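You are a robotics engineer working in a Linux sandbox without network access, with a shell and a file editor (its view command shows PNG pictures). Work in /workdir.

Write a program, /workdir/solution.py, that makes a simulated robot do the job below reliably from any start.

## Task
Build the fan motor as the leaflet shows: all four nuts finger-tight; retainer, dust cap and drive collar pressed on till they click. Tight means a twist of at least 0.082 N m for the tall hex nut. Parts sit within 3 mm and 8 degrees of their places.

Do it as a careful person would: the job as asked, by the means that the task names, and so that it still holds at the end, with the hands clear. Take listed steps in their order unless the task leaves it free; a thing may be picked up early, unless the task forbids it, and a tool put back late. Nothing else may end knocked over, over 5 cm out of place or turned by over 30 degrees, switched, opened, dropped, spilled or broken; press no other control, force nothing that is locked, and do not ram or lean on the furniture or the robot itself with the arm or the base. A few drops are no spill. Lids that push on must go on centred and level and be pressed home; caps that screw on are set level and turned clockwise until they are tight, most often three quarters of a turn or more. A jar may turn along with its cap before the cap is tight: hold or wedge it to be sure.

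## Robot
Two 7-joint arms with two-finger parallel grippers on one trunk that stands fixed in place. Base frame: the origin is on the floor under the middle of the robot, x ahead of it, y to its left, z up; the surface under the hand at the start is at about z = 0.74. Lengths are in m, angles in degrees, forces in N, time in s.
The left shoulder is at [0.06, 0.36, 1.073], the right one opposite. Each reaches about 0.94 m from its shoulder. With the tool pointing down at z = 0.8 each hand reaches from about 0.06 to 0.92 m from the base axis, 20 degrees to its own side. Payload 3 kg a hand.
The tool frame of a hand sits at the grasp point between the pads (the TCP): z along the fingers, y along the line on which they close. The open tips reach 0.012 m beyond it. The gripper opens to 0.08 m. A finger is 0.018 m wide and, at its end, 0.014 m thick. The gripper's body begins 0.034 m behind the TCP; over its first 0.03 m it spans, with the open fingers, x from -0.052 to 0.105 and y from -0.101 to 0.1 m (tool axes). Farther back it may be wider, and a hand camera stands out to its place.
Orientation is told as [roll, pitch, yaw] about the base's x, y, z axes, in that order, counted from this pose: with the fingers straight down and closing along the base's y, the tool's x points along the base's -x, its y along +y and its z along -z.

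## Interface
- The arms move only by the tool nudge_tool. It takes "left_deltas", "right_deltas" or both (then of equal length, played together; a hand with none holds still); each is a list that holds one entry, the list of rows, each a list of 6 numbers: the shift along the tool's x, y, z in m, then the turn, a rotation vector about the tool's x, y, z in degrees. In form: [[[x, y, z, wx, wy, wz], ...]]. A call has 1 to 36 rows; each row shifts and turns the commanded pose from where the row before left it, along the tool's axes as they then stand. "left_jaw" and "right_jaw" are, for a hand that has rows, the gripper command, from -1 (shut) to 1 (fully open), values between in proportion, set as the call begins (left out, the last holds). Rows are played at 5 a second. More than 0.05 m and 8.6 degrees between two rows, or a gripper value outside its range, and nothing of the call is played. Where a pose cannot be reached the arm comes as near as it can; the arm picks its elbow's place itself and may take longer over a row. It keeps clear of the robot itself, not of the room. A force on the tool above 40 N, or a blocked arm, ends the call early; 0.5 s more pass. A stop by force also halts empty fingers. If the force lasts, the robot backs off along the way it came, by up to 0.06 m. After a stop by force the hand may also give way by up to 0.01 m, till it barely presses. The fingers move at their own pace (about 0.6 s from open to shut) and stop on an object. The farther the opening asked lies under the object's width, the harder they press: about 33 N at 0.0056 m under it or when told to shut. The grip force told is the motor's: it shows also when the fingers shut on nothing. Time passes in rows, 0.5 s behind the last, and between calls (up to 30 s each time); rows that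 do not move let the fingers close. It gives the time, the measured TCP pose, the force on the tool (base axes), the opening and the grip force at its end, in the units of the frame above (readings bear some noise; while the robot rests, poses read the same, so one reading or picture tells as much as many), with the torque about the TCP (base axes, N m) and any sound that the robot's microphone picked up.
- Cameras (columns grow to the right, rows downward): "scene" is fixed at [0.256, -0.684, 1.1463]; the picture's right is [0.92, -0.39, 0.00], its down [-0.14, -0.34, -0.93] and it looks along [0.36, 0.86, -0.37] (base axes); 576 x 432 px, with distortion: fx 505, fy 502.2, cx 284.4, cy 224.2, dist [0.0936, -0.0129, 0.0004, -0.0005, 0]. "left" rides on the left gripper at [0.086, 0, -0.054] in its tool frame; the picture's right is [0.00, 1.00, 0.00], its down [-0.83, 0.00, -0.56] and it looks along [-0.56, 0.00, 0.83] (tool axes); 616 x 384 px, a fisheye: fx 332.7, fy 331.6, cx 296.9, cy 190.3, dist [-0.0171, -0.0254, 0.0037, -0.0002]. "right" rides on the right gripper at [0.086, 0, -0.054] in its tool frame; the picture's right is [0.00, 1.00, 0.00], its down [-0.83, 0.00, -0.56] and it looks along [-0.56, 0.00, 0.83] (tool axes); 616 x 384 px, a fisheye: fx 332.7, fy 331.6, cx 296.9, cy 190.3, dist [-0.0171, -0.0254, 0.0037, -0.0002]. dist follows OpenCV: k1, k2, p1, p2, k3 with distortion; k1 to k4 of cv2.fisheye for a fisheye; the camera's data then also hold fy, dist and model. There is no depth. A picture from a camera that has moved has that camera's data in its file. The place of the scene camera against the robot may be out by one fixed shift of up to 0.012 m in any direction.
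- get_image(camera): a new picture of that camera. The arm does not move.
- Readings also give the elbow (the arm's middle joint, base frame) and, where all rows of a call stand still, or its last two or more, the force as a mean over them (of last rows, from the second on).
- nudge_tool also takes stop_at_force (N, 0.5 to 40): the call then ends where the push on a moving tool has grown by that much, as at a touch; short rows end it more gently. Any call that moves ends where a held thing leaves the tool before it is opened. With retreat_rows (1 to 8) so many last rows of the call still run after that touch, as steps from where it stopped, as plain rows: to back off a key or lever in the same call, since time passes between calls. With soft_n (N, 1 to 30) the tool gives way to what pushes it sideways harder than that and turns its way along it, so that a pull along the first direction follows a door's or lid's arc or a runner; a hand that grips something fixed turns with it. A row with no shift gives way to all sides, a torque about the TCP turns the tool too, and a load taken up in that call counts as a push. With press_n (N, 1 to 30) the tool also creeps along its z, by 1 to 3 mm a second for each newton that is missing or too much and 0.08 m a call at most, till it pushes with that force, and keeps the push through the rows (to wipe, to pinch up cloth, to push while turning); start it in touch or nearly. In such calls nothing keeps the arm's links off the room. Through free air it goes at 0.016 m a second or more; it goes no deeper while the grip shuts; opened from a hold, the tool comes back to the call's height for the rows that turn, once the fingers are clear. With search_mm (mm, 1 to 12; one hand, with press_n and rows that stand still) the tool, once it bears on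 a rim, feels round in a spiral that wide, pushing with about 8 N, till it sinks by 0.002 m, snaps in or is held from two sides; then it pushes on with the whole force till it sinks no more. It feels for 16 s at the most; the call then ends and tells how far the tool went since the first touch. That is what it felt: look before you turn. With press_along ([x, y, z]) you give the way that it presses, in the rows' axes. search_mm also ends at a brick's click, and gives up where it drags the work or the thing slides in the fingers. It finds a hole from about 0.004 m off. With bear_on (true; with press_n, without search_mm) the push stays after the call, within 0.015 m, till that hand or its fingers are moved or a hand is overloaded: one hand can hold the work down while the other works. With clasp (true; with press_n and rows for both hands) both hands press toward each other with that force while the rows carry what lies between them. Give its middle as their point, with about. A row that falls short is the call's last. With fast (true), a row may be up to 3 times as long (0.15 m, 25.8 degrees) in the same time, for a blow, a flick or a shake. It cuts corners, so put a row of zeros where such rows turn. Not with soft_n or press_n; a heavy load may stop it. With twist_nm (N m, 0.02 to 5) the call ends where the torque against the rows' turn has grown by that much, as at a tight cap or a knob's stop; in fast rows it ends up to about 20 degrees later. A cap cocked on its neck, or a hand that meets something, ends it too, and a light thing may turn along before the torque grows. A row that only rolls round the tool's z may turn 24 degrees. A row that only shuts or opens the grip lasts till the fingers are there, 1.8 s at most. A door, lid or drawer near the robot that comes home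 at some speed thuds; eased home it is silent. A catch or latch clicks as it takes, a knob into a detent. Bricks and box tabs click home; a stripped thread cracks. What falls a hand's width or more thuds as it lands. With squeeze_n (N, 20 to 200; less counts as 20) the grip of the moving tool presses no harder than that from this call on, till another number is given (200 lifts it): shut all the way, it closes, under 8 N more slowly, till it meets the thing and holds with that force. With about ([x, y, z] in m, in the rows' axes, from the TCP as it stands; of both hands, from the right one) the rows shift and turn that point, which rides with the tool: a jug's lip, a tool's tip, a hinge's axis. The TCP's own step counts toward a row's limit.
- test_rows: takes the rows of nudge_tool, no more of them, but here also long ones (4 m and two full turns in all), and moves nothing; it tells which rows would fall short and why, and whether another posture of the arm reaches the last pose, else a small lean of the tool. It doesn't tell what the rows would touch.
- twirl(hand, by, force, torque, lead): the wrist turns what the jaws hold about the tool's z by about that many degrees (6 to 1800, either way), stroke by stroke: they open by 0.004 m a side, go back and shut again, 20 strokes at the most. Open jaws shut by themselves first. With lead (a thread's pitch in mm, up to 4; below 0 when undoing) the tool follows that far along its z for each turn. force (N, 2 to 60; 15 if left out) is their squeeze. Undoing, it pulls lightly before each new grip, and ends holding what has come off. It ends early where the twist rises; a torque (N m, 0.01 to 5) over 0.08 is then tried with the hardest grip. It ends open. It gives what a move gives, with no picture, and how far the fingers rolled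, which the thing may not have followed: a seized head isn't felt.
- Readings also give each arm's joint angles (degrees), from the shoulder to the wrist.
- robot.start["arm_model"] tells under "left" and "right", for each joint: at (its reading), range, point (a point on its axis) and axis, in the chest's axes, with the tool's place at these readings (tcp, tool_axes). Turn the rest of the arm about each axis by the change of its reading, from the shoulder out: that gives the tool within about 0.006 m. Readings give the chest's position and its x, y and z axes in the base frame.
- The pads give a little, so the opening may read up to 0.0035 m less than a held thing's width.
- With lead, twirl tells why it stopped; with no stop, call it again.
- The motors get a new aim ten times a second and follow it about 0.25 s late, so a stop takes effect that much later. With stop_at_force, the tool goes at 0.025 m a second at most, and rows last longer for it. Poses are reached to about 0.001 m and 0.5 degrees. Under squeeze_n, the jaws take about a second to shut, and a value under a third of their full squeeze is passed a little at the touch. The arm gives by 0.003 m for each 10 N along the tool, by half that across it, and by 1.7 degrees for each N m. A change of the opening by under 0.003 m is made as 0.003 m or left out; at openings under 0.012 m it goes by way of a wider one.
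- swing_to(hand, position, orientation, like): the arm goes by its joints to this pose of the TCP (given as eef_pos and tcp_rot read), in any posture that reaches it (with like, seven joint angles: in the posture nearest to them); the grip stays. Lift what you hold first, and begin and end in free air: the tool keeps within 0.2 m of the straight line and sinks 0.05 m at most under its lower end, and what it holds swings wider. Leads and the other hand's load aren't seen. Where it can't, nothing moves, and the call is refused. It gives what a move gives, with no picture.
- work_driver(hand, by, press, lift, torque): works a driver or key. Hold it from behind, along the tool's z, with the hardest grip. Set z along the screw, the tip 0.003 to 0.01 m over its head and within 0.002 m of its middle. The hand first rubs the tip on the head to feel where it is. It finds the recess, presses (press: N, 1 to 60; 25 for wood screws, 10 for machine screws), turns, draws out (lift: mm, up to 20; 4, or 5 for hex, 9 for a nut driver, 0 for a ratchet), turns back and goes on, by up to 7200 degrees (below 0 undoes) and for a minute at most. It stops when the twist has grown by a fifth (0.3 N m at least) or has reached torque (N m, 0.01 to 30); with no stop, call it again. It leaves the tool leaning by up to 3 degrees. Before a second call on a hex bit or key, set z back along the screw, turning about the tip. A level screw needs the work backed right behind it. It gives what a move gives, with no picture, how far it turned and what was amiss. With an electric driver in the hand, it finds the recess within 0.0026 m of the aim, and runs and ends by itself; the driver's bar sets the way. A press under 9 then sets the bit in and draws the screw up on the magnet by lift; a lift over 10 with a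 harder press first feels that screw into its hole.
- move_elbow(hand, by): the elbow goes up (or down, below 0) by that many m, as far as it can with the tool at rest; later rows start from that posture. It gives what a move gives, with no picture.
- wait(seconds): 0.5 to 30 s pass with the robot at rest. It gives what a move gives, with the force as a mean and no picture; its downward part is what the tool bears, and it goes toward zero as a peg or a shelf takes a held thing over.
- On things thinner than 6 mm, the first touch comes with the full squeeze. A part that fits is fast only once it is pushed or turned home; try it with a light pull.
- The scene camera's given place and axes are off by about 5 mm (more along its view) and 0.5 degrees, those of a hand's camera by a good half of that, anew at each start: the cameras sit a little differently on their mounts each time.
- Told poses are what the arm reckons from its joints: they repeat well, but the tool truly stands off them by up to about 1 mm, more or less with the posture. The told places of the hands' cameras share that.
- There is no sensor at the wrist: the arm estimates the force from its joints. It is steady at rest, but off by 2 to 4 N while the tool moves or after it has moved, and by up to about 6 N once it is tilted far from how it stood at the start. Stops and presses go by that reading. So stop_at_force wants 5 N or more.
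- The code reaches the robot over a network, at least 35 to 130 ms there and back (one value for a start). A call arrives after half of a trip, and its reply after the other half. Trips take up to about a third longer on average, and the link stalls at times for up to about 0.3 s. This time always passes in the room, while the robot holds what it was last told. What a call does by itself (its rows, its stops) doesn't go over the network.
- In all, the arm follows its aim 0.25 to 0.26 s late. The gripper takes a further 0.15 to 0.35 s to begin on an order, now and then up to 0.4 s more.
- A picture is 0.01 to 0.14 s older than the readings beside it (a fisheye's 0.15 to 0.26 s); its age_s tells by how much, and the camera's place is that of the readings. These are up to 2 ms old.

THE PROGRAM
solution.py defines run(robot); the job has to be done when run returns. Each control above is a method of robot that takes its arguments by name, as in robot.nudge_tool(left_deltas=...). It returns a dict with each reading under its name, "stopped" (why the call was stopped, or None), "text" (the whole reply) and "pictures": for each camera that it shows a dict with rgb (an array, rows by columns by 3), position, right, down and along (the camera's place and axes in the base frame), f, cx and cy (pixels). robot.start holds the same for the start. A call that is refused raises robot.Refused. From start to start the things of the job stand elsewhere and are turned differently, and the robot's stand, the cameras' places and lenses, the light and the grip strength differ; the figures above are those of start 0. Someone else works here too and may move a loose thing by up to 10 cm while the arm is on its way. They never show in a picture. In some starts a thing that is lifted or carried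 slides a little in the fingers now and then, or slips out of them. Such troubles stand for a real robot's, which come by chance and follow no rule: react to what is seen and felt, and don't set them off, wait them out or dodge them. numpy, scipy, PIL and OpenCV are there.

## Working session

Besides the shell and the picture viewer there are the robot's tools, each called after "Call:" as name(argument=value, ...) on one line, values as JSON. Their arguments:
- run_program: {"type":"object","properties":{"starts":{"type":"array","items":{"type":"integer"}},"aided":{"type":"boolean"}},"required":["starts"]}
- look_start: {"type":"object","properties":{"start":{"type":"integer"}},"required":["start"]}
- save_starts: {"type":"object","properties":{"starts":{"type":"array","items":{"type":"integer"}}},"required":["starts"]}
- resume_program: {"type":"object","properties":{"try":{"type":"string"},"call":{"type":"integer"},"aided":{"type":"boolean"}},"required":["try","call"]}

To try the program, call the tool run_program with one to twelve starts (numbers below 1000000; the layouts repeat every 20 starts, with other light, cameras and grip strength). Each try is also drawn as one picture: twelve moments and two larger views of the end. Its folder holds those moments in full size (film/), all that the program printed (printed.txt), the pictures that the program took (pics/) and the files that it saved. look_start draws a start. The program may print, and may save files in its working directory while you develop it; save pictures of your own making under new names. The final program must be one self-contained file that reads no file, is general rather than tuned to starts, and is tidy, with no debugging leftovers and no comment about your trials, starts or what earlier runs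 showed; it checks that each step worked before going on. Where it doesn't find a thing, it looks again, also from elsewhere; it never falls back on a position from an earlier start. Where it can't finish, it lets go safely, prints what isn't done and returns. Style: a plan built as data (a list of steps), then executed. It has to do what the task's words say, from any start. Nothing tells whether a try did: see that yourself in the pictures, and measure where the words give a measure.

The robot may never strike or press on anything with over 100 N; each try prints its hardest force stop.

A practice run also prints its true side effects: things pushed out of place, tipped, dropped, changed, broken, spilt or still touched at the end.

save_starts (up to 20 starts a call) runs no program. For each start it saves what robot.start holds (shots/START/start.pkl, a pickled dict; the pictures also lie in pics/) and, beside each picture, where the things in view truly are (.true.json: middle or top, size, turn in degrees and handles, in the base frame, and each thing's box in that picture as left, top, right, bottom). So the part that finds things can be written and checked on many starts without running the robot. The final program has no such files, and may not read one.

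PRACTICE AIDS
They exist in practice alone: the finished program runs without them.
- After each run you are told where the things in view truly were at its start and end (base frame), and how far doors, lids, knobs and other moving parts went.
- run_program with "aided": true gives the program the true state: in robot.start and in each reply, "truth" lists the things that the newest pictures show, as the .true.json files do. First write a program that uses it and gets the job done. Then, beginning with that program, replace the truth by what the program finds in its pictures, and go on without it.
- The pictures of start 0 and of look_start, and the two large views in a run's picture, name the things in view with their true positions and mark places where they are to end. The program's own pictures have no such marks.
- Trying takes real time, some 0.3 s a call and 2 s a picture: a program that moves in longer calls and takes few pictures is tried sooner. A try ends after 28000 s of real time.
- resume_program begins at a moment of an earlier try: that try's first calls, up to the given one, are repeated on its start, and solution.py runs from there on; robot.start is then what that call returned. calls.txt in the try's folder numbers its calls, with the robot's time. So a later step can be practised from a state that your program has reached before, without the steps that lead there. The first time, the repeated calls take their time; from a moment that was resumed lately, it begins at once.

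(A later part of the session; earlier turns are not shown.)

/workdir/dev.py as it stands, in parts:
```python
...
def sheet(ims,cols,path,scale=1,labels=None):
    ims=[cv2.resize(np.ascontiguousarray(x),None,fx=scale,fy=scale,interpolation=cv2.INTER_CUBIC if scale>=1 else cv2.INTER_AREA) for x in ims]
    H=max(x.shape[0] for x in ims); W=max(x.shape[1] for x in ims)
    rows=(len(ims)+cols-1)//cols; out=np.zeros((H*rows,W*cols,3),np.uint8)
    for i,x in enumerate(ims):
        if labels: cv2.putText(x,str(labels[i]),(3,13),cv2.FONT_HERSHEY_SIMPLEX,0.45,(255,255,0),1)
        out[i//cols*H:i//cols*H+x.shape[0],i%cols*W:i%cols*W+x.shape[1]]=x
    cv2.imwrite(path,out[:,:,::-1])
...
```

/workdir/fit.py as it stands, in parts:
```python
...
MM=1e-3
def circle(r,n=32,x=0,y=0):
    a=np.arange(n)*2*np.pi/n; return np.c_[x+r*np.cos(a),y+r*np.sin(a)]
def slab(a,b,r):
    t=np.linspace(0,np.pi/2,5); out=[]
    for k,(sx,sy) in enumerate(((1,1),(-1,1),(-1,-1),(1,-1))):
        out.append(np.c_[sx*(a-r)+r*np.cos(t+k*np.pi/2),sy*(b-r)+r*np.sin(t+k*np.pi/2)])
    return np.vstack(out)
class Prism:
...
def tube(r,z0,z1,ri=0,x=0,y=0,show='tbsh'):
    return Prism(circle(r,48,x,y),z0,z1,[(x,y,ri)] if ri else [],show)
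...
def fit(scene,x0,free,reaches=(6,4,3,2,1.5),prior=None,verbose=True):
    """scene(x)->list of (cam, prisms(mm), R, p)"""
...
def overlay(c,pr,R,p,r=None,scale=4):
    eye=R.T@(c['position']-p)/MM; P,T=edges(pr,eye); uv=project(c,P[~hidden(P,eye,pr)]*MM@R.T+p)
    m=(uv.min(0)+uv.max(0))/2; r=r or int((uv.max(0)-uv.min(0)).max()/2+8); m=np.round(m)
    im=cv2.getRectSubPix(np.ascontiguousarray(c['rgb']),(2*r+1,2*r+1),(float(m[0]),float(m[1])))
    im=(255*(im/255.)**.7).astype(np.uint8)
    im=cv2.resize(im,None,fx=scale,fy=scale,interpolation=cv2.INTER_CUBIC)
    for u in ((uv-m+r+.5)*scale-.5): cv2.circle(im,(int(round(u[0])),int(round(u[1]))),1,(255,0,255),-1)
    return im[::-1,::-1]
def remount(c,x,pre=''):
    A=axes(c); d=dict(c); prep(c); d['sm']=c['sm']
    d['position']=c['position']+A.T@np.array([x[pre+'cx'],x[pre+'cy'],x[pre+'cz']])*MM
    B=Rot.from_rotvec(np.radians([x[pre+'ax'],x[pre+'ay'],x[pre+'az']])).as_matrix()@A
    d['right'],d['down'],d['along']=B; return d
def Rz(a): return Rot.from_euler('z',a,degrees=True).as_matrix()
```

```bash
cd /workdir; cat > m3.py <<'EOF'
from fit import *
S=pickle.load(open('runs/004_start0/shots.pkl','rb'))
cal=pickle.load(open('x.pkl','rb')); cam={k:cal[k] for k in('cx','cy','cz','ax','ay','az')}
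def hexa(af): return circle(af/2/np.cos(np.pi/6),6)
def tubem(x): return [tube(x['ro'],0,x['h'],x['ri'])]
def nutm(x): return [Prism(hexa(2*x['ro']),0,x['h'],[(0,0,x['ri'])])]
def bellm(x): return [Prism(slab(x['a'],x['a'],x['cr']),0,x['t'],[(sx*x['s'],sy*x['s'],x['hr']) for sx in(-1,1) for sy in(-1,1)],'tbh'),tube(x['ro'],x['t'],x['rh'],x['ri'],show='thb'),tube(x['ri'],x['t'],x['ph'],x['pr'],show='h')]
def statm(x): return [Prism(slab(x['a'],x['a'],x['cr']),x['z0'],x['z1'],[(sx*x['s'],sy*x['s'],x['hr']) for sx in(-1,1) for sy in(-1,1)],'tbhs'),tube(26,x['z1'],x['z1']+5,18,show='')]
ims=[]
def run(name,model,x,free,cam,views=None):
    V=views or [c for c in S if c['tag'].startswith(name)]
    x={**cam,'yaw':0,**x}
    def scene(x): return [(remount(c,x),model(x),Rz(x['yaw']),np.array([x['X'],x['Y'],x['Z']])*MM) for c in V]
    print(name,end=' ')
    x=fit(scene,x,['X','Y']+(['yaw'] if 'yaw' in free else []),(8,6,4,3),verbose=False)
    x=fit(scene,x,['X','Y']+free,(3,3,2,2,1.5),prior=dict(ax=.2,ay=.2,az=.2,cx=2,cy=2,cz=2))
    for s in scene(x)[:2]: ims.append(cv2.resize(overlay(*s,scale=6),(400,400),interpolation=cv2.INTER_AREA))
    return x
run('bush',tubem,dict(X=652,Y=-132,Z=748,ro=7,ri=4.6,h=14),['Z','ro','ri','h'],cam)
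run('sleeve',tubem,dict(X=567,Y=-216,Z=748,ro=6,ri=3.2,h=19),['Z','ro','ri','h'],cam)
run('ring',tubem,dict(X=536,Y=0,Z=748,ro=11.6,ri=7.7,h=9),['Z','ro','ri','h'],cam)
run('nut',nutm,dict(X=533,Y=-190,Z=748,ro=6,ri=2.6,h=12,yaw=160+30),['Z','ro','ri','h','yaw'],cam)
run('bell',bellm,dict(X=627,Y=-50,Z=756,a=29.2,cr=6,t=4.6,s=23.2,hr=3,ro=15,ri=12.5,rh=11.6,ph=7,pr=7.6),['Z','yaw','a','cr','t','s','hr','ro','ri','rh','ph','pr'],cam)
z={k:0 for k in cam}
x=run('stator',statm,dict(X=479,Y=180,Z=748,a=29.2,cr=6,z0=7,z1=27,s=23.2,hr=3,yaw=153),['yaw','a','cr','z0','s','hr','cx','cy','cz','ax','ay','az'],z)
camL={k:x[k] for k in cam}
run('retainer',tubem,dict(X=585,Y=312,Z=748,ro=15,ri=5,h=10),['Z','ro','ri','h'],camL)
run('washer',tubem,dict(X=497,Y=400,Z=755,ro=9.4,ri=4.8,h=4),['Z','ro','ri','h'],camL)
run('cap',tubem,dict(X=454,Y=108,Z=748,ro=15,ri=5,h=10),['Z','ro','ri','h'],camL)
run('spacer',tubem,dict(X=642,Y=199,Z=748,ro=7,ri=4.8,h=13.5),['ro','ri','h'],camL)
sheet(ims,5,'v/a.png')
EOF
python3 m3.py
```

```text
bush med [0.45, 0.23]
{'X': 651.71, 'Y': -130.62, 'Z': 748.48, 'ro': 7.01, 'ri': 4.07, 'h': 13.0}
sleeve med [0.27, 0.18]
{'X': 566.63, 'Y': -214.73, 'Z': 748.5, 'ro': 5.93, 'ri': 2.73, 'h': 18.03}
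ring med [0.28, 0.24]
{'X': 535.64, 'Y': 1.4, 'Z': 748.67, 'ro': 11.57, 'ri': 7.38, 'h': 8.05}
nut med [0.11, 0.17]
{'X': 532.87, 'Y': -188.77, 'Z': 748.19, 'ro': 6.13, 'ri': 2.56, 'h': 12.04, 'yaw': 190.25}
bell med [0.2, 0.22]
{'X': 626.63, 'Y': -48.7, 'Z': 755.86, 'yaw': -0.23, 'a': 29.32, 'cr': 6.2, 't': 5.14, 's': 23.17, 'hr': 2.73, 'ro': 14.89, 'ri': 12.3, 'rh': 10.96, 'ph': 8.4, 'pr': 7.2}
stator med [0.22, 0.33]
{'X': 480.02, 'Y': 179.53, 'yaw': 152.56, 'a': 28.95, 'cr': 4.05, 'z0': 6.42, 's': 22.89, 'hr': 2.36, 'cx': 0.32, 'cy': 0.02, 'cz': -0.01, 'ax': 0.04, 'ay': -0.08, 'az': -0.05}
retainer med [0.27, 0.27]
{'X': 583.16, 'Y': 310.29, 'Z': 748.03, 'ro': 15.08, 'ri': 4.98, 'h': 9.44}
washer med [0.29, 0.44]
{'X': 494.76, 'Y': 398.31, 'Z': 755.24, 'ro': 9.54, 'ri': 4.39, 'h': 3.08}
cap med [0.18, 0.29]
{'X': 454.17, 'Y': 106.83, 'Z': 747.93, 'ro': 15.46, 'ri': 4.63, 'h': 10.13}
spacer med [0.2]
{'X': 640.27, 'Y': 196.98, 'ro': 7.23, 'ri': 4.37, 'h': 12.51}
```

View /workdir/v/a.png

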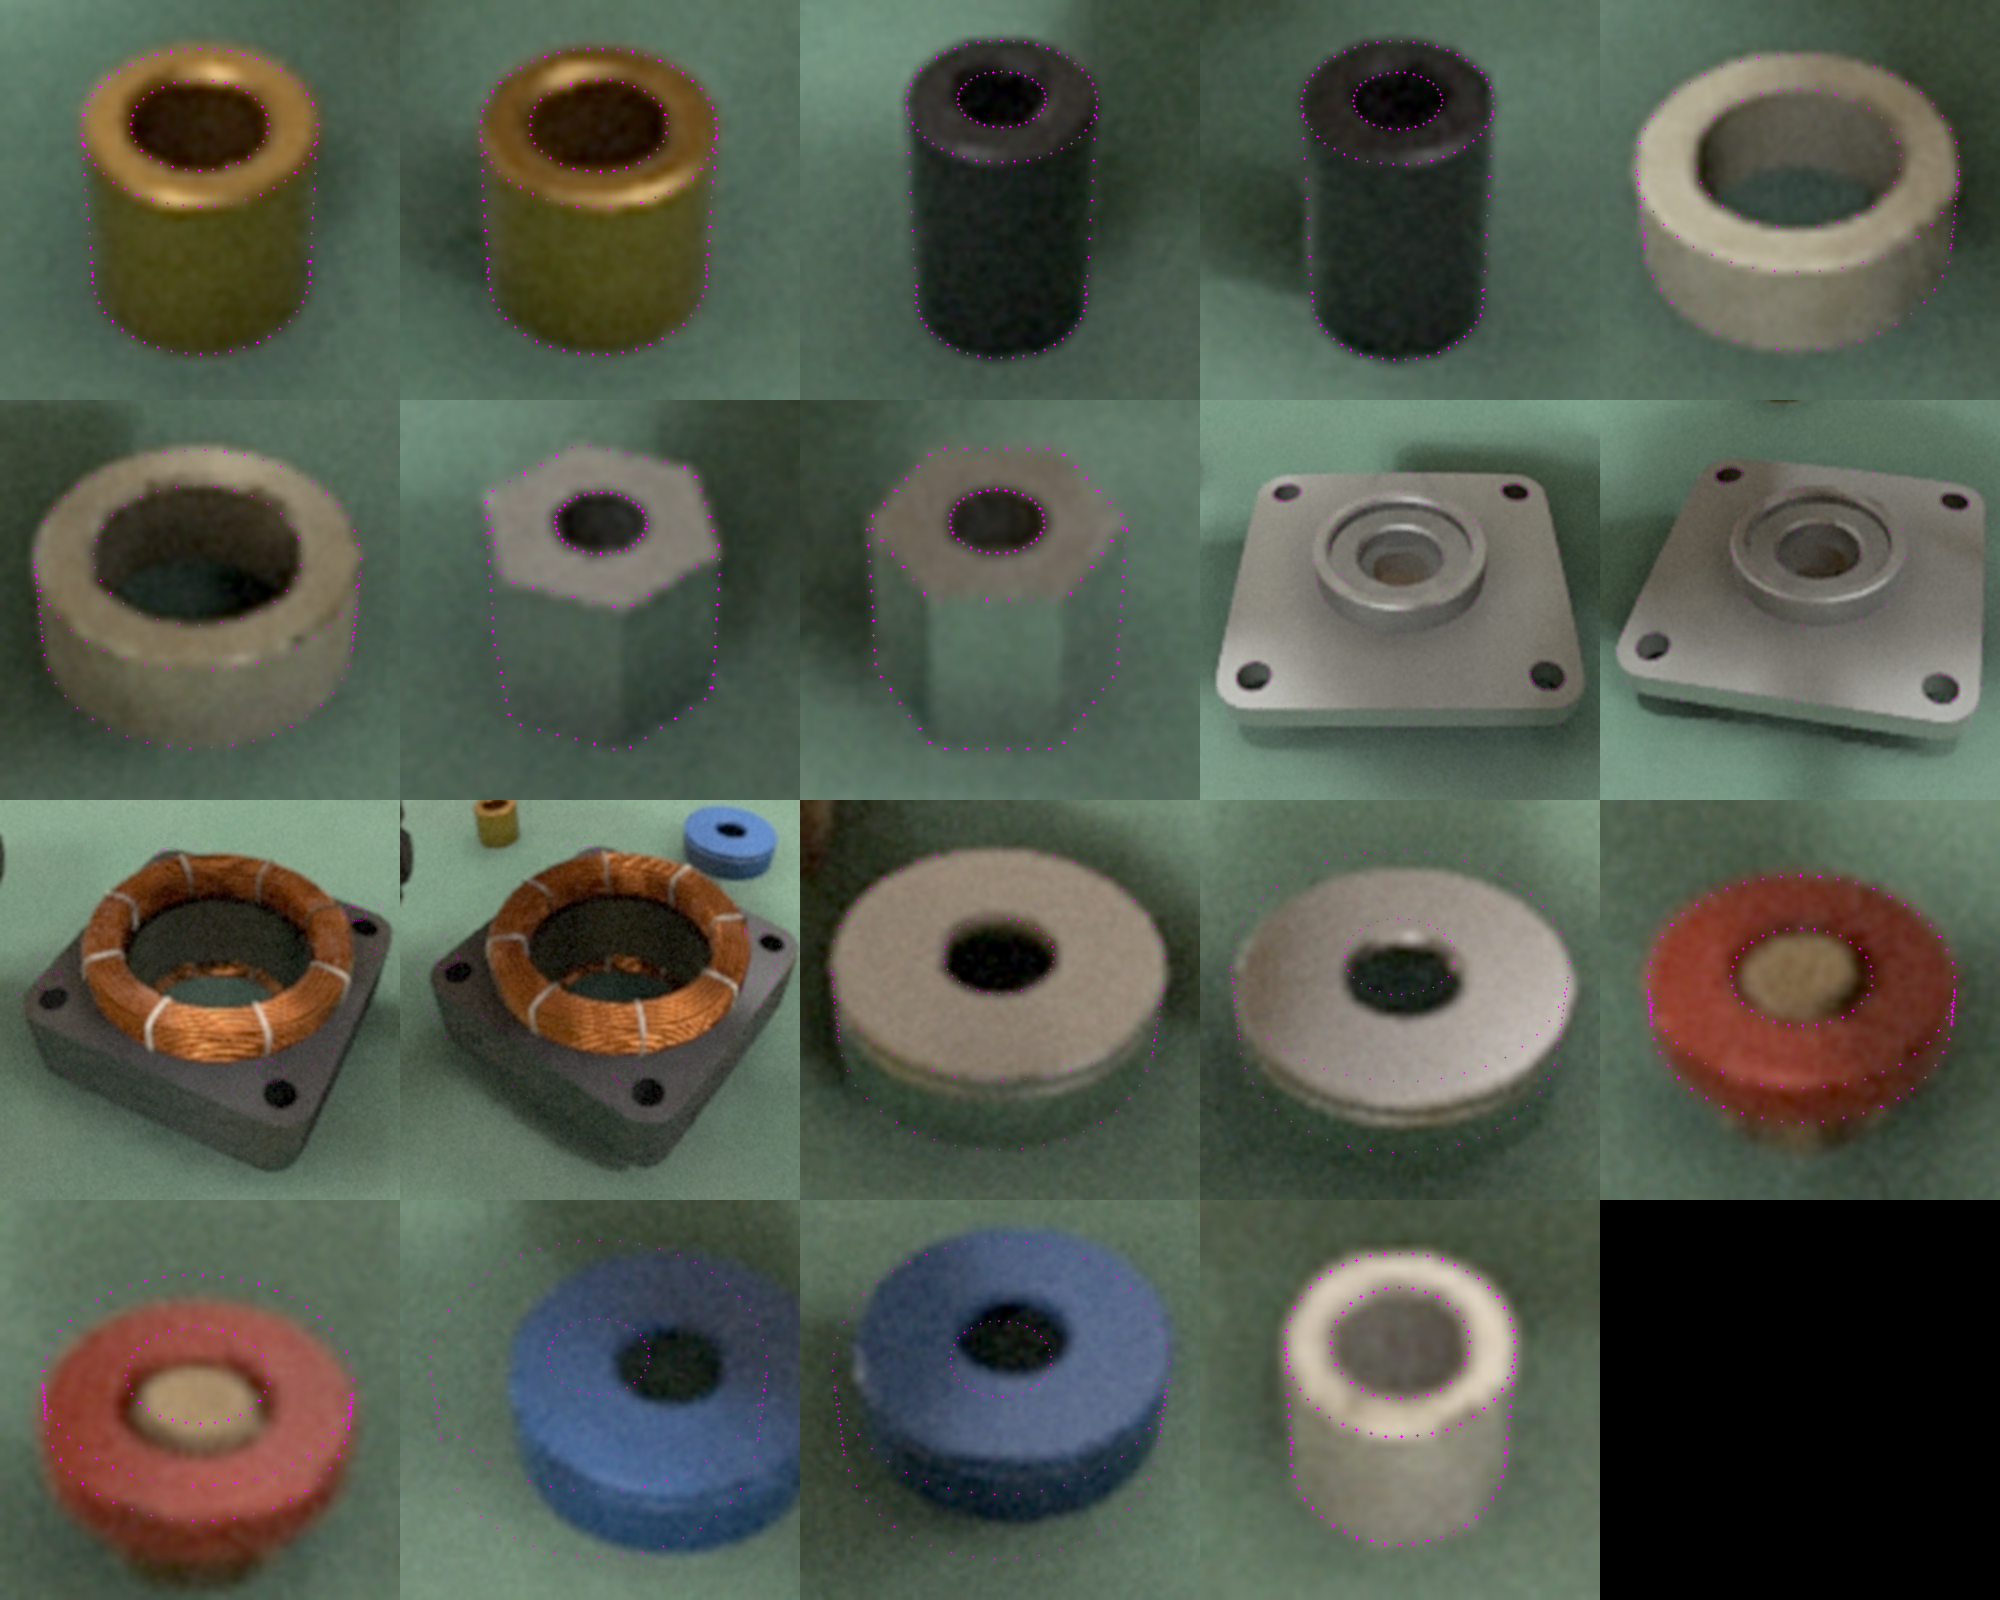

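```bash
mkdir -p /workdir/src; cd /workdir; cat > src/a_geometry.py <<'EOF'
import cv2
import numpy as np
from scipy.spatial.transform import Rotation

# ---------------------------------------------------------------- geometry (mm, degrees)

UP = np.array([0.0, 0.0, 1.0])
FINGERS_DOWN = np.diag([-1.0, 1.0, -1.0])


def vec(x=0.0, y=0.0, z=0.0):
    return np.array([x, y, z], float)


def unit(v):
    return v / (np.linalg.norm(v, axis=-1, keepdims=True) + 1e-12)


def turn(x=0.0, y=0.0, z=0.0):
    """The matrix of a rotation vector."""
    return Rotation.from_rotvec([x, y, z], degrees=True).as_matrix()


def rotvec(R):
    return Rotation.from_matrix(R).as_rotvec(degrees=True)


def wrap(angle, period=360.0):
    return (angle + period / 2) % period - period / 2


def heading(v):
    return np.degrees(np.arctan2(v[1], v[0]))


def tool(yaw, lean=0.0):
    """Tool axes with the fingers down; a positive lean lifts the camera's side."""
    return turn(z=yaw) @ turn(y=lean) @ FINGERS_DOWN


class Pose:
    def __init__(self, p=(0, 0, 0), R=None):
        self.p = np.array(p, float)
        self.R = np.eye(3) if R is None else np.array(R, float)

    def __mul__(self, other):
        return Pose(self.out(other.p), self.R @ other.R)

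    def inverse(self):
        return Pose(-self.R.T @ self.p, self.R.T)

    def out(self, points):
        return np.asarray(points, float) @ self.R.T + self.p

    def into(self, points):
        return (np.asarray(points, float) - self.p) @ self.R

    def moved(self, shift):
        return Pose(self.p + shift, self.R)

    @property
    def yaw(self):
        return heading(self.R[:, 1]) - 90

    @property
    def tilt(self):
        return np.degrees(np.arccos(np.clip(self.R[2, 2], -1, 1)))


def circle(radius, count, x=0.0, y=0.0):
    a = np.arange(count) * 2 * np.pi / count
    return np.c_[x + radius * np.cos(a), y + radius * np.sin(a)]


class Prism:
    """A convex outline with round holes, drawn out from z0 to z1.

    `show` names the edges that a camera can rely on: t(op), b(ottom), s(ides), h(oles).
    """

    def __init__(self, outline, z0, z1, holes=(), show="tbsh"):
        self.outline, self.z0, self.z1, self.holes, self.show = np.array(outline, float), z0, z1, holes, show
        along = np.roll(self.outline, -1, 0) - self.outline
        self.normals = unit(np.c_[along[:, 1], -along[:, 0]])
        self.limits = (self.normals * self.outline).sum(1)
        loops = [(self.outline, z) for key, z in (("t", z1), ("b", z0)) if key in show]
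        loops += [(circle(r, 24, x, y), z1) for x, y, r in holes if "h" in show]
        self.rim = [self._sample(*loop) for loop in loops]

    @staticmethod
    def _sample(outline, z):
        """Points along a loop, each with its direction."""
        points, directions = [], []
        for before, a, b in zip(np.roll(outline, 1, 0), outline, np.roll(outline, -1, 0)):
            length = np.linalg.norm(b - a)
            if length < 4:
                points.append(a)
                directions.append(b - before)
            else:
                count = int(max(5, length / 3))
                points += [a + (b - a) * (k + 1) / (count + 1) for k in range(count)]
                directions += [b - a] * count
        return np.c_[points, np.full(len(points), z), unit(np.array(directions)), np.zeros(len(points))]

    def edges(self, eye):
        """Rows of point and direction on the edges, as they lie for a camera at eye."""
        rows = list(self.rim)
        if "s" in self.show:
            middle, spokes = self.outline.mean(0) - eye[:2], self.outline - eye[:2]
            bearing = np.arctan2(middle[0] * spokes[:, 1] - middle[1] * spokes[:, 0], spokes @ middle)
            heights = np.linspace(self.z0, self.z1, int(np.clip((self.z1 - self.z0) / 1.5, 2, 16)) + 2)[1:-1]
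            for corner in self.outline[[bearing.argmin(), bearing.argmax()]]:
                rows.append(np.array([[*corner, z, 0, 0, 1] for z in heights]))
        return rows

    def blocks(self, points, eye, skin=0.15):
        """Which of the lines from points to eye run through the solid."""
        ray = eye - points
        ray[np.abs(ray) < 1e-9] = 1e-9
        a, b = (self.z0 + skin - points[:, 2]) / ray[:, 2], (self.z1 - skin - points[:, 2]) / ray[:, 2]
        rate = ray[:, :2] @ self.normals.T
        cross = (self.limits - skin - points[:, :2] @ self.normals.T) / np.where(rate == 0, 1e-9, rate)
        enter = np.maximum(np.maximum(np.minimum(a, b), 0), np.where(rate < 0, cross, -1).max(1))
        leave = np.minimum(np.minimum(np.maximum(a, b), 1), np.where(rate >= 0, cross, 2).min(1))
        hit = leave > enter
        for x, y, r in self.holes:
            ends = [np.hypot(*(points[:, :2] + ray[:, :2] * t[:, None] - (x, y)).T) for t in (enter, leave)]
            hit &= np.maximum(*ends) > r + skin
        return hit


def tube(radius, z0, z1, bore=0.0, at=(0.0, 0.0), show="tbsh"):
    return Prism(circle(radius, 40, *at), z0, z1, [(*at, bore)] if bore else (), show)


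def slab(half_x, half_y, corner, z0, z1, holes=(), show="tbsh"):
    arc = np.linspace(0, np.pi / 2, 5)
    outline = [(sx * (half_x - corner) + corner * np.cos(a + k * np.pi / 2),
                sy * (half_y - corner) + corner * np.sin(a + k * np.pi / 2))
               for k, (sx, sy) in enumerate(((1, 1), (-1, 1), (-1, -1), (1, -1))) for a in arc]
    return Prism(outline, z0, z1, holes, show)


def box(x0, x1, y0, y1, z0, z1, show=""):
    (x0, x1), (y0, y1) = sorted((x0, x1)), sorted((y0, y1))
    return Prism([(x1, y1), (x0, y1), (x0, y0), (x1, y0)], z0, z1, show=show)


class Body:
    """Prisms at a pose."""

    def __init__(self, prisms, pose):
        self.prisms, self.pose = prisms, pose

    def hides(self, points, eye, skin=0.15):
        points, eye = self.pose.into(points), self.pose.into(eye)
        hidden = np.zeros(len(points), bool)
        for prism in self.prisms:
            hidden |= prism.blocks(points, eye, skin)
        return hidden

    def edges(self, eye):
        """The points and directions of the edges that the body doesn't hide itself."""
        rows = np.vstack([row for prism in self.prisms for row in prism.edges(self.pose.into(eye))])
        points = self.pose.out(rows[:, :3])
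        seen = ~self.hides(points, eye)
        return points[seen], rows[seen, 3:] @ self.pose.R.T
EOF
cat > src/b_shapes.py <<'EOF'
# ---------------------------------------------------------------- the shapes of the motor and the hand

STUD_PITCH, STUD_TOP, SHAFT_LENGTH = 23.2, 75.6, 107.0
STUDS = [(x * STUD_PITCH, y * STUD_PITCH) for x, y in ((1, 1), (-1, -1), (1, -1), (-1, 1))]
TIP = 12.0  # how far the fingertips reach beyond the TCP


def seat(floor):
    """The ring that holds a bush and its felt ring, on a plate whose top is at floor."""
    return [tube(14.9, floor, floor + 6.4, 12.3, show="b"), tube(12.3, floor, floor + 3.4, 7.3, show="")]


SHAPES = {
    "base": [slab(29.2, 58.3, 6.4, 0, 4.7, [(0, 47.1, 3.05), (0, -47.1, 3.05)], "th"), *seat(4.7),
             *[tube(5.8, 4.7, 23.2, at=at, show="ts") for at in STUDS],
             *[tube(2.5, 23.2, STUD_TOP, at=at, show="") for at in STUDS]],
    "bush": [tube(7.0, 0.4, 13.5, 4.1)],
    "felt ring": [tube(11.6, 0.5, 8.6, 7.4)],
    "retainer": [tube(15.1, 0.3, 9.6, 5.0)],
    "stator": [slab(29.0, 29.0, 4.1, 6.8, 27.2, [(*at, 2.5) for at in STUDS]), tube(25.5, 27.2, 33, 18, show="")],
    "rotor": [tube(16.3, 19, 37, show="ts"), tube(4.0, 0, 19, show=""), tube(4.0, 37, SHAFT_LENGTH - 0.4, show="ts")],
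    "washer": [tube(9.4, 0.3, 3.6, 4.4)],
    "spacer": [tube(7.0, 0.4, 13.1, 4.4)],
    "sleeve": [tube(5.9, 0.4, 18.4, 2.75)],
    "bell": [slab(29.2, 29.2, 6.2, 0, 4.9, [(*at, 2.75) for at in STUDS], "tbh"), *seat(4.9)],
    "nut": [Prism(circle(7.05, 6), 0, 12.0, [(0, 0, 2.55)])],
    "cap": [tube(15.1, 0.3, 10.2, 4.7)],
    "collar": [tube(10.5, 0.3, 10.0, 4.2)],
}


def finger_shapes(opening):
    """The two fingers in tool axes."""
    gap = opening / 2
    return [shape for side in (-1, 1) for shape in (box(-9, 9, side * gap, side * (gap + 14.5), -10, TIP),
                                                    box(-10.5, 10.5, side * (gap + 4), side * (gap + 27), -36, -10))]
EOF
cat > src/c_vision.py <<'EOF'
# ---------------------------------------------------------------- pictures, and fitting shapes to them

class View:
    """A picture of a hand camera, placed by the hand's pose and the camera's mount."""

    def __init__(self, picture, hand):
        self.rgb, self.hand, self.tcp = picture["rgb"], hand, hand.pose
        self.focal = np.array([picture["f"], picture["fy"]], float)
        self.centre = np.array([picture["cx"], picture["cy"]], float)
        self.dist = np.array(picture["dist"], float)
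        self.fingers = Body(finger_shapes(hand.opening), self.tcp)
        self.tones = cv2.GaussianBlur(np.sqrt(self.rgb.astype(np.float32) + 8), (0, 0), 0.7)

    @property
    def camera(self):
        return self.tcp * self.hand.mount

    def project(self, points):
        local = self.camera.into(points)
        radius = np.hypot(local[..., 0], local[..., 1]) + 1e-9
        angle = np.minimum(np.arctan2(radius, local[..., 2]), 1.4)
        bent = angle * np.polyval([*self.dist[::-1], 1], angle ** 2)
        return local[..., :2] * (bent / radius)[..., None] * self.focal + self.centre

    def rays(self, pixels):
        flat = (np.asarray(pixels, float) - self.centre) / self.focal
        bent = np.linalg.norm(flat, axis=-1, keepdims=True) + 1e-9
        angle = bent
        for _ in range(8):
            angle = np.minimum(bent / np.polyval([*self.dist[::-1], 1], angle ** 2), 1.4)
        return np.concatenate([flat / bent * np.sin(angle), np.cos(angle)], -1) @ self.camera.R.T

    def on_level(self, pixels, z):
        rays, eye = self.rays(pixels), self.camera.p
        return eye + rays * (z - eye[2]) / np.minimum(rays[..., 2:], -0.05)

    def holds(self, pixels, border=4):
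        size = np.array(self.rgb.shape[1::-1])
        inside = ((pixels > border) & (pixels < size - 1 - border)).all(-1)
        return inside & (np.linalg.norm((pixels - self.centre) / self.focal, axis=-1) < 0.93)

    def outline(self, body, others=()):
        """The body's edge points in sight: in space, in the picture, and their normals there."""
        eye = self.camera.p
        points, directions = body.edges(eye)
        pixels = self.project(points)
        seen = self.holds(pixels)
        for other in (self.fingers, *others):
            seen &= ~other.hides(points, eye, skin=-0.4)
        along = unit(self.project(points + 0.1 * directions) - pixels)
        return points[seen], pixels[seen], np.c_[-along[:, 1], along[:, 0]][seen]

    def steps(self, pixels, normals):
        """How sharply the colour changes across the normals at these pixels."""
        along = np.stack([-normals[..., 1], normals[..., 0]], -1)
        change = sum(sample(self.tones, pixels + k * along + normals / 2)
                     - sample(self.tones, pixels + k * along - normals / 2) for k in (-1, 0, 1))
        return np.linalg.norm(change, axis=-1) / 3

    def nearest_edges(self, pixels, normals, reach):
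        """How far along each normal the likeliest edge lies, and how clear it is (0 to 1)."""
        offsets = np.arange(-reach, reach + 0.01, 0.25)
        steps = self.steps(pixels[:, None] + offsets[:, None] * normals[:, None], normals[:, None])
        left, middle, right = steps[:, :-2], steps[:, 1:-1], steps[:, 2:]
        peaks = middle * ((middle >= left) & (middle >= right))
        best = np.arange(len(pixels)), (peaks * np.exp(-(offsets[1:-1] / reach) ** 2)).argmax(1)
        fine = (left - right)[best] / np.minimum(2 * (left - 2 * middle + right)[best], -1e-6)
        return offsets[1:-1][best[1]] + 0.25 * np.clip(fine, -1, 1), np.clip((peaks[best] - 0.1) / 0.4, 0, 1)


def sample(image, pixels):
    grid = pixels.reshape(len(pixels), -1, 2).astype(np.float32)
    values = cv2.remap(image, grid[..., 0], grid[..., 1], cv2.INTER_LINEAR, borderMode=cv2.BORDER_REPLICATE)
    return values.reshape(pixels.shape[:-1] + image.shape[2:])


def sweep(views, body, shifts, others=()):
    """Move the body by the one of these shifts that lays its edges best on the pictures' edges."""
    total, count = np.zeros(len(shifts)), 1
    for view in views:
        points, _, normals = view.outline(body, others)
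        if len(points):
            every = len(points) // 120 + 1
            points, normals = points[::every], normals[::every]
            pixels = view.project(shifts[:, None] + points)
            steps = view.steps(pixels, normals[None])
            total += (steps / (steps + 0.4)).sum(1)
            count += len(points)
    body.pose = body.pose.moved(shifts[total.argmax()])
    return total.max() / count


def grid(reach, step, first=(1, 0, 0), second=(0, 1, 0)):
    ticks = np.arange(-round(reach / step), round(reach / step) + 1) * step
    return np.array([a * np.array(first) + b * np.array(second) for a in ticks for b in ticks], float)


def fit(views, body, sigma, others=(), reaches=(4, 3, 2, 1.5), axes=np.eye(3), guess=None, mount=None):
    """Bring the body's edges onto the pictures' edges; give the share of them that is met.

    sigma tells how far the pose may stray from guess: three shifts, then three turns, in `axes`.
    With mount (six such figures), the mount of the views' camera is fitted too.
    """
    guess, hand, share = guess or body.pose, views[0].hand, 0.0
    stiffness = 0.6 / np.r_[sigma, mount if mount else []]
    for reach in reaches:
        slopes, misses, clear = [], [], []
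        for view in views:
            points, pixels, normals = view.outline(body, others)
            if not len(points):
                continue
            miss, weight = view.nearest_edges(pixels, normals, reach + 0.25)
            pull = np.stack([((view.project(points + 0.01 * e) - pixels) * normals).sum(1) / 0.01 for e in np.eye(3)], 1)
            columns = [pull @ axes, np.radians(np.cross(points - body.pose.p, pull)) @ axes]
            if mount:
                columns += [-pull @ view.tcp.R, -np.radians(np.cross(points - view.camera.p, pull)) @ view.tcp.R]
            slopes.append(np.hstack(columns))
            misses.append(miss)
            clear.append(weight)
        if not slopes:
            return 0.0
        slopes, misses, clear = np.vstack(slopes), np.concatenate(misses), np.concatenate(clear)
        strayed = np.r_[(body.pose.p - guess.p) @ axes, rotvec(body.pose.R @ guess.R.T) @ axes]
        if mount:
            strayed = np.r_[strayed, hand.mount.p - hand.told_mount.p, rotvec(hand.mount.R @ hand.told_mount.R.T)]
        step = np.zeros(len(strayed))
        for _ in range(8):
            weighted = slopes.T * (clear / (1 + ((misses - slopes @ step) / (reach / 3)) ** 2))
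            step = np.linalg.solve(weighted @ slopes + np.diag(stiffness ** 2), weighted @ misses - stiffness ** 2 * strayed)
        body.pose = Pose(body.pose.p + axes @ step[:3], turn(*axes @ step[3:6]) @ body.pose.R)
        if mount:
            hand.mount = Pose(hand.mount.p + step[6:9], turn(*step[9:]) @ hand.mount.R)
        share = float(np.mean(np.minimum(2 * clear, 1) * (np.abs(misses - slopes @ step) < 0.8)))
    return share
EOF
cat > src/d_hand.py <<'EOF'
# ---------------------------------------------------------------- one arm with its gripper and camera

class Hand:
    MAX_ROWS = 36

    def __init__(self, robot, name):
        self.robot, self.name, self.reply = robot, name, robot.start
        self.aim = self.pose
        picture = robot.start["pictures"][name]
        axes = Rotation.from_matrix(np.c_[picture["right"], picture["down"], picture["along"]]).as_matrix()
        self.told_mount = self.pose.inverse() * Pose(1000 * np.array(picture["position"]), axes)
        self.mount = self.told_mount

    def read(self, what):
        return np.array(self.reply[f"{self.name}_{what}"], float)

    @property
    def pose(self):
        R = Rotation.from_euler("xyz", self.read("tcp_rot"), degrees=True).as_matrix()
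        return Pose(1000 * self.read("eef_pos"), R @ FINGERS_DOWN)

    @property
    def opening(self):
        return 1000 * float(self.read("opening"))

    def rows(self, start, goal, pace):
        """Even steps from start to goal, as nudge_tool takes them."""
        shift, spin = goal.p - start.p, rotvec(start.R.T @ goal.R)
        count = int(max(1, np.ceil(np.linalg.norm(shift) / pace), np.ceil(np.linalg.norm(spin) / 8)))
        return [[*map(float, shift @ start.R @ turn(*spin * k / count) / count / 1000), *map(float, spin / count)]
                for k in range(count)]

    def play(self, rows, opening=None, **options):
        """Play rows till they end or something stops them; tell whether they ended."""
        if opening is not None:
            options[f"{self.name}_jaw"] = float(np.clip(opening / 40 - 1, -1, 1))
        for first in range(0, len(rows), self.MAX_ROWS):
            self.reply = self.robot.nudge_tool(**{f"{self.name}_deltas": [rows[first:first + self.MAX_ROWS]]}, **options)
            if self.reply["stopped"]:
                return False
        return True

    def go(self, *goals, pace=35.0, rest=0, **options):
        """Pass through the goals at pace mm a row, then stand still for `rest` rows."""
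        rows = [row for start, goal in zip((self.aim, *goals), goals) for row in self.rows(start, goal, pace)]
        ended = self.play(rows + [[0.0] * 6] * rest, **options)
        self.aim = goals[-1] if goals else self.aim
        if not ended or "press_n" in options or np.linalg.norm(self.pose.p - self.aim.p) > 4:
            strayed = np.linalg.norm(rotvec(self.pose.R @ self.aim.R.T)) > 1
            self.aim = Pose(self.pose.p, self.pose.R if strayed else self.aim.R)
        return ended

    def shift(self, offset, **options):
        return self.go(self.aim.moved(offset), **options)

    def jaws(self, opening, **options):
        self.go(rest=4, opening=opening, **options)

    def look(self):
        return View(self.robot.get_image(camera=self.name)["pictures"][self.name], self)
EOF
cat > lab.py <<'EOF'
"""development helpers (not part of the solution)"""
import glob,pickle,time,os,sys,json
for f in sorted(glob.glob('/workdir/src/*.py')): exec(compile(open(f).read(),f,'exec'))
np.set_printoptions(precision=2,suppress=True,linewidth=200)
LOG=None
def log(*a):
    global LOG
    LOG=LOG or open('log.txt','w'); print(*a,file=LOG,flush=True)
class Tap:
    """logs every call"""
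    def __init__(s,r): s.r=r; s.start=r.start; s.Refused=r.Refused; s.n=0; s.t0=time.time()
    def __getattr__(s,name):
        def f(**k):
            r=getattr(s.r,name)(**k); s.n+=1
            if name not in('get_image','test_rows'):
                for h in('left','right'):
                    if h+'_deltas' in k or k.get('hand')==h:
                        o={a:(round(b,2) if isinstance(b,float) else b) for a,b in k.items() if not a.endswith('deltas') and a!='hand'}
                        ex=[(a+': '+str(v))[:200] for a,v in r.items() if not a.startswith(('left_','right_','chest')) and a not in('t','text','stopped','truth','pictures') and 'joints allow' not in a]
                        log(' #%d'%s.n,h[0],name if name!='nudge_tool' else '',np.round(np.array(r[h+'_eef_pos'])*1000,1).tolist(),r[h+'_tcp_rot'],'F',r[h+'_contact_force'],'Mz',r[h+'_moment'][2],'o',round(r[h+'_opening']*1000,1),r[h+'_finger_force'],o or '',ex or '')
            return r
        return f
def overlay(view,bodies,others=(),r=None,size=400,at=None):
    uv=np.vstack([view.outline(b,[o for o in list(others)+list(bodies) if o is not b])[1] for b in bodies]) if bodies else np.zeros((0,2))
    if at is not None: m=np.round(view.project(at))
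    elif len(uv): m=np.round((uv.min(0)+uv.max(0))/2)
    else: m=np.array([308,192.]); r=r or 190
    r=r or int((uv.max(0)-uv.min(0)).max()/2+12)
    im=cv2.getRectSubPix(np.ascontiguousarray(view.rgb),(2*r+1,2*r+1),(float(m[0]),float(m[1])))
    im=cv2.resize((255*(im/255.)**.7).astype(np.uint8),(size,size),interpolation=cv2.INTER_CUBIC); k=size/(2*r+1)
    for u in ((uv-m+r+.5)*k-.5): cv2.circle(im,(int(round(u[0])),int(round(u[1]))),1,(255,0,255),-1)
    return np.ascontiguousarray(im[::-1,::-1])
from dev import sheet
def dump(name,obj): pickle.dump(obj,open(name,'wb'))
def load(name): return pickle.load(open(name,'rb'))
def _gs(s): d=dict(s.__dict__); d.pop('robot',None); d['reply']={k:v for k,v in d['reply'].items() if k!='pictures'}; return d
Hand.__getstate__=_gs
def _vg(s): d=dict(s.__dict__); d.pop('tones',None); return d
def _vs(s,d): s.__dict__.update(d); s.tones=cv2.GaussianBlur(np.sqrt(s.rgb.astype(np.float32)+8),(0,0),0.7)
View.__getstate__=_vg; View.__setstate__=_vs
def ps(p): return f'{p.p} r{rotvec(p.R)}'
EOF
cat > solution.py <<'EOF'
import sys
sys.path.insert(0,'/workdir')
from lab import *
def run(robot):
    robot=Tap(robot); H={n:Hand(robot,n) for n in('left','right')}; V={}; ims=[]
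    park={'left':Pose([450,480,1020],tool(0)),'right':Pose([450,-400,1020],tool(0))}
    for h in H.values(): h.go(park[h.name])
    for n,h in H.items():
        base=Body(SHAPES['base'],Pose([637,100,748]))
        h.go(Pose([637,100,920],tool(0))); views=[]
        for yaw,lean,z in ((0,0,860),(-90,0,860),(0,25,865),(0,-20,870),(90,0,860),(0,0,900)):
            h.go(Pose([637,100,z],tool(yaw,lean)),rest=3); views.append(h.look())
        sweep(views[:1],base,grid(8,1))
        s=fit(views,base,(20,20,20,.3,.3,10),reaches=(12,10,8,6,4,3,2,1.5,1.5),mount=(3,3,3,.3,.3,.3))
        log(n,s,ps(base.pose),ps(h.mount)); V[n]=(views,base)
        ims+=[overlay(v,[base]) for v in views[:4]]
        if n=='left':
            for kind,p,z,yaws in (('retainer',(585,312),790,(0,-80)),('washer',(497,400),790,(0,-80)),('stator',(479,180),805,(0,-80)),('cap',(456,105),800,(0,-80)),('rotor',(700,182),875,(0,))):
                h.go(Pose([*h.aim.p[:2],900],tool(0)),Pose([*p,900],tool(0))); V[kind]=[]
                for yaw in yaws: h.go(Pose([*p,z],tool(yaw)),rest=3); V[kind].append(h.look())
            for yaw in (0,80,-80): h.go(Pose([742,182,885],tool(yaw)),rest=3); V['rotor'].append(h.look())
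        else:
            kind='collar'; p=(765,-175); h.go(Pose([*p,900],tool(0))); V[kind]=[]
            for yaw,z in ((0,800),(25,800),(0,860)): h.go(Pose([*p,z],tool(yaw)),rest=3); V[kind].append(h.look())
        h.go(Pose([*h.aim.p[:2],950],tool(0)),park[n])
    dump('V.pkl',V); dump('H.pkl',H); sheet(ims,4,'o.png'); log(time.time()-robot.t0)
EOF
```

```text
(no output)
```

Call:
run_program(starts=[0])

```text
start 0: the program ran to its end; ended at 124 s after 66 calls; force stops 0; side effects: none; picture: runs/007_start0/film.png
truly, at the start (base frame, m): bronze bush middle [0.531, 0.106, 0.755], turned -109.0 degrees; felt ring middle [0.57, 0.469, 0.752], turned 71.0 degrees; bronze bush middle [0.652, -0.132, 0.755], turned -32.0 degrees; felt ring middle [0.536, 0.0, 0.752], turned -35.0 degrees; wound stator middle [0.479, 0.18, 0.765], turned 153.0 degrees; motor rotor middle [0.742, 0.182, 0.801], turned 45.0 degrees; thrust washer middle [0.497, 0.4, 0.757], turned -90.0 degrees; shaft spacer middle [0.642, 0.199, 0.755], turned -176.0 degrees; front end bell middle [0.627, -0.05, 0.762], turned -90.0 degrees; stud sleeve middle [0.673, 0.007, 0.757], turned -103.0 degrees; stud sleeve middle [0.428, 0.006, 0.757], turned -77.0 degrees; stud sleeve middle [0.567, -0.216, 0.757], turned 98.0 degrees; stud sleeve middle [0.702, 0.105, 0.757], turned -39.0 degrees; bush retainer middle [0.585, 0.312, 0.753], turned 135.0 degrees; tall hex nut middle [0.599, -0.249, 0.754], turned -146.0 degrees; tall hex nut middle [0.533, -0.19, 0.754], turned 160.0 degrees
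truly, at the end (base frame, m): bronze bush middle [0.531, 0.106, 0.755], turned -109.0 degrees; felt ring middle [0.57, 0.469, 0.752], turned 71.0 degrees; bronze bush middle [0.652, -0.132, 0.755], turned -32.0 degrees; felt ring middle [0.536, 0.0, 0.752], turned -35.0 degrees; wound stator middle [0.479, 0.18, 0.765], turned 153.0 degrees; motor rotor middle [0.742, 0.182, 0.801], turned 45.0 degrees; thrust washer middle [0.497, 0.4, 0.757], turned -90.0 degrees; shaft spacer middle [0.642, 0.199, 0.755], turned -176.0 degrees; front end bell middle [0.627, -0.05, 0.762], turned -90.0 degrees; stud sleeve middle [0.673, 0.007, 0.757], turned -103.0 degrees; stud sleeve middle [0.428, 0.006, 0.757], turned -77.0 degrees; stud sleeve middle [0.567, -0.216, 0.757], turned 98.0 degrees; stud sleeve middle [0.702, 0.105, 0.757], turned -39.0 degrees; bush retainer middle [0.585, 0.312, 0.753], turned 135.0 degrees; tall hex nut middle [0.599, -0.249, 0.754], turned -146.0 degrees; tall hex nut middle [0.533, -0.19, 0.754], turned 160.0 degrees
```

```bash
cd /workdir; grep -v '^ #' runs/007_start0/log.txt; tail -2 runs/007_start0/calls.txt
```

```text
left 0.7708240747451782 [636.76 100.02 747.87] r[ 0.06  0.22 -0.05] [ 83.76   2.32 -54.65] r[-26.84 -26.59  87.29]
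right 0.8227344155311584 [636.8  100.39 747.59] r[ 0.09  0.25 -0.02] [ 84.57  -0.46 -54.15] r[-27.22 -26.81  86.97]
82.03402352333069
65 120.6 s get_image
66 124.2 s nudge_tool
```

```bash
cd /workdir; cat > m4.py <<'EOF'
from lab import *
import fit as F
V=load('runs/007_start0/V.pkl')
def cam(v):
    c=v.camera; return dict(position=c.p/1000,right=c.R[:,0],down=c.R[:,1],along=c.R[:,2],f=v.focal[0],fy=v.focal[1],cx=v.centre[0],cy=v.centre[1],dist=v.dist,model='fisheye',rgb=v.rgb)
ims=[]
def tubem(x): return [F.tube(x['ro'],0,x['h'],x['ri'])]
def statm(x): return [F.Prism(F.slab(x['a'],x['a'],x['cr']),x['z0'],x['z1'],[(sx*x['s'],sy*x['s'],x['hr']) for sx in(-1,1) for sy in(-1,1)],'tbhs'),F.tube(26,x['z1'],x['z1']+5,18,show='')]
def rotm(x): return [F.tube(x['ro'],x['z0'],x['z1'],show='tbs'),F.tube(x['rs'],x['z1'],x['h'],show='ts'),F.tube(x['rs'],0,x['z0'],show='s')]
def run(name,model,x,free,views,pre=True):
    C=[cam(v) for v in views]; x={'yaw':0,**x}
    if pre:
        b=Body(SHAPES[name],Pose([x['X'],x['Y'],x['Z']],turn(z=x['yaw']))); sweep(views,b,grid(12,.7)); x['X'],x['Y']=b.pose.p[:2]
    def scene(x): return [(c,model(x),F.Rz(x['yaw']),np.array([x['X'],x['Y'],x['Z']])/1000) for c in C]
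    print(name,end=' ')
    x=F.fit(scene,x,['X','Y']+free,(5,4,3,3,2,2,1.5))
    for s in scene(x)[:(4 if name=='rotor' else 2)]: ims.append(cv2.resize(F.overlay(*s,scale=6 if name not in('rotor','stator') else 3),(400,400),interpolation=cv2.INTER_AREA))
run('stator',statm,dict(X=479,Y=180,Z=748,a=29.2,cr=6,z0=7,z1=27,s=23.2,hr=3,yaw=153),['yaw','a','cr','z0','z1','s','hr'],V['stator'])
run('retainer',tubem,dict(X=585,Y=312,Z=748,ro=15,ri=5,h=10),['Z','ro','ri','h'],V['retainer'])
run('washer',tubem,dict(X=497,Y=400,Z=755,ro=9.4,ri=4.8,h=4),['Z','ro','ri','h'],V['washer'])
run('cap',tubem,dict(X=456,Y=105,Z=748,ro=15,ri=5,h=10),['Z','ro','ri','h'],V['cap'])
run('collar',tubem,dict(X=765,Y=-175,Z=748,ro=10.5,ri=4,h=9),['Z','ro','ri','h'],V['collar'])
run('rotor',rotm,dict(X=742,Y=182,Z=748,ro=16.3,rs=4,h=107,z0=19,z1=37),['ro','rs','h','z0','z1'],V['rotor'],False)
sheet(ims,5,'v/a.png')
EOF
python3 m4.py
```

```text
stator med [0.27, 0.31]
{'X': 478.91, 'Y': 180.1, 'yaw': 152.65, 'a': 29.16, 'cr': 6.22, 'z0': 8.41, 'z1': 25.85, 's': 23.03, 'hr': 2.67}
retainer med [0.24, 0.2]
{'X': 584.78, 'Y': 311.85, 'Z': 747.91, 'ro': 14.83, 'ri': 5.07, 'h': 9.67}
washer med [0.3, 0.23]
{'X': 496.72, 'Y': 399.93, 'Z': 755.24, 'ro': 9.51, 'ri': 3.38, 'h': 3.12}
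cap med [0.3, 0.35]
{'X': 455.67, 'Y': 101.94, 'Z': 748.59, 'ro': 14.86, 'ri': 4.67, 'h': 9.01}
collar med [0.23, 0.28, 0.36]
{'X': 762.4, 'Y': -162.82, 'Z': 749.21, 'ro': 9.38, 'ri': 2.94, 'h': 7.85}
rotor med [0.38, 0.36, 0.38, 0.29]
{'X': 741.89, 'Y': 181.87, 'ro': 16.35, 'rs': 3.92, 'h': 105.81, 'z0': 20.56, 'z1': 35.59}
```

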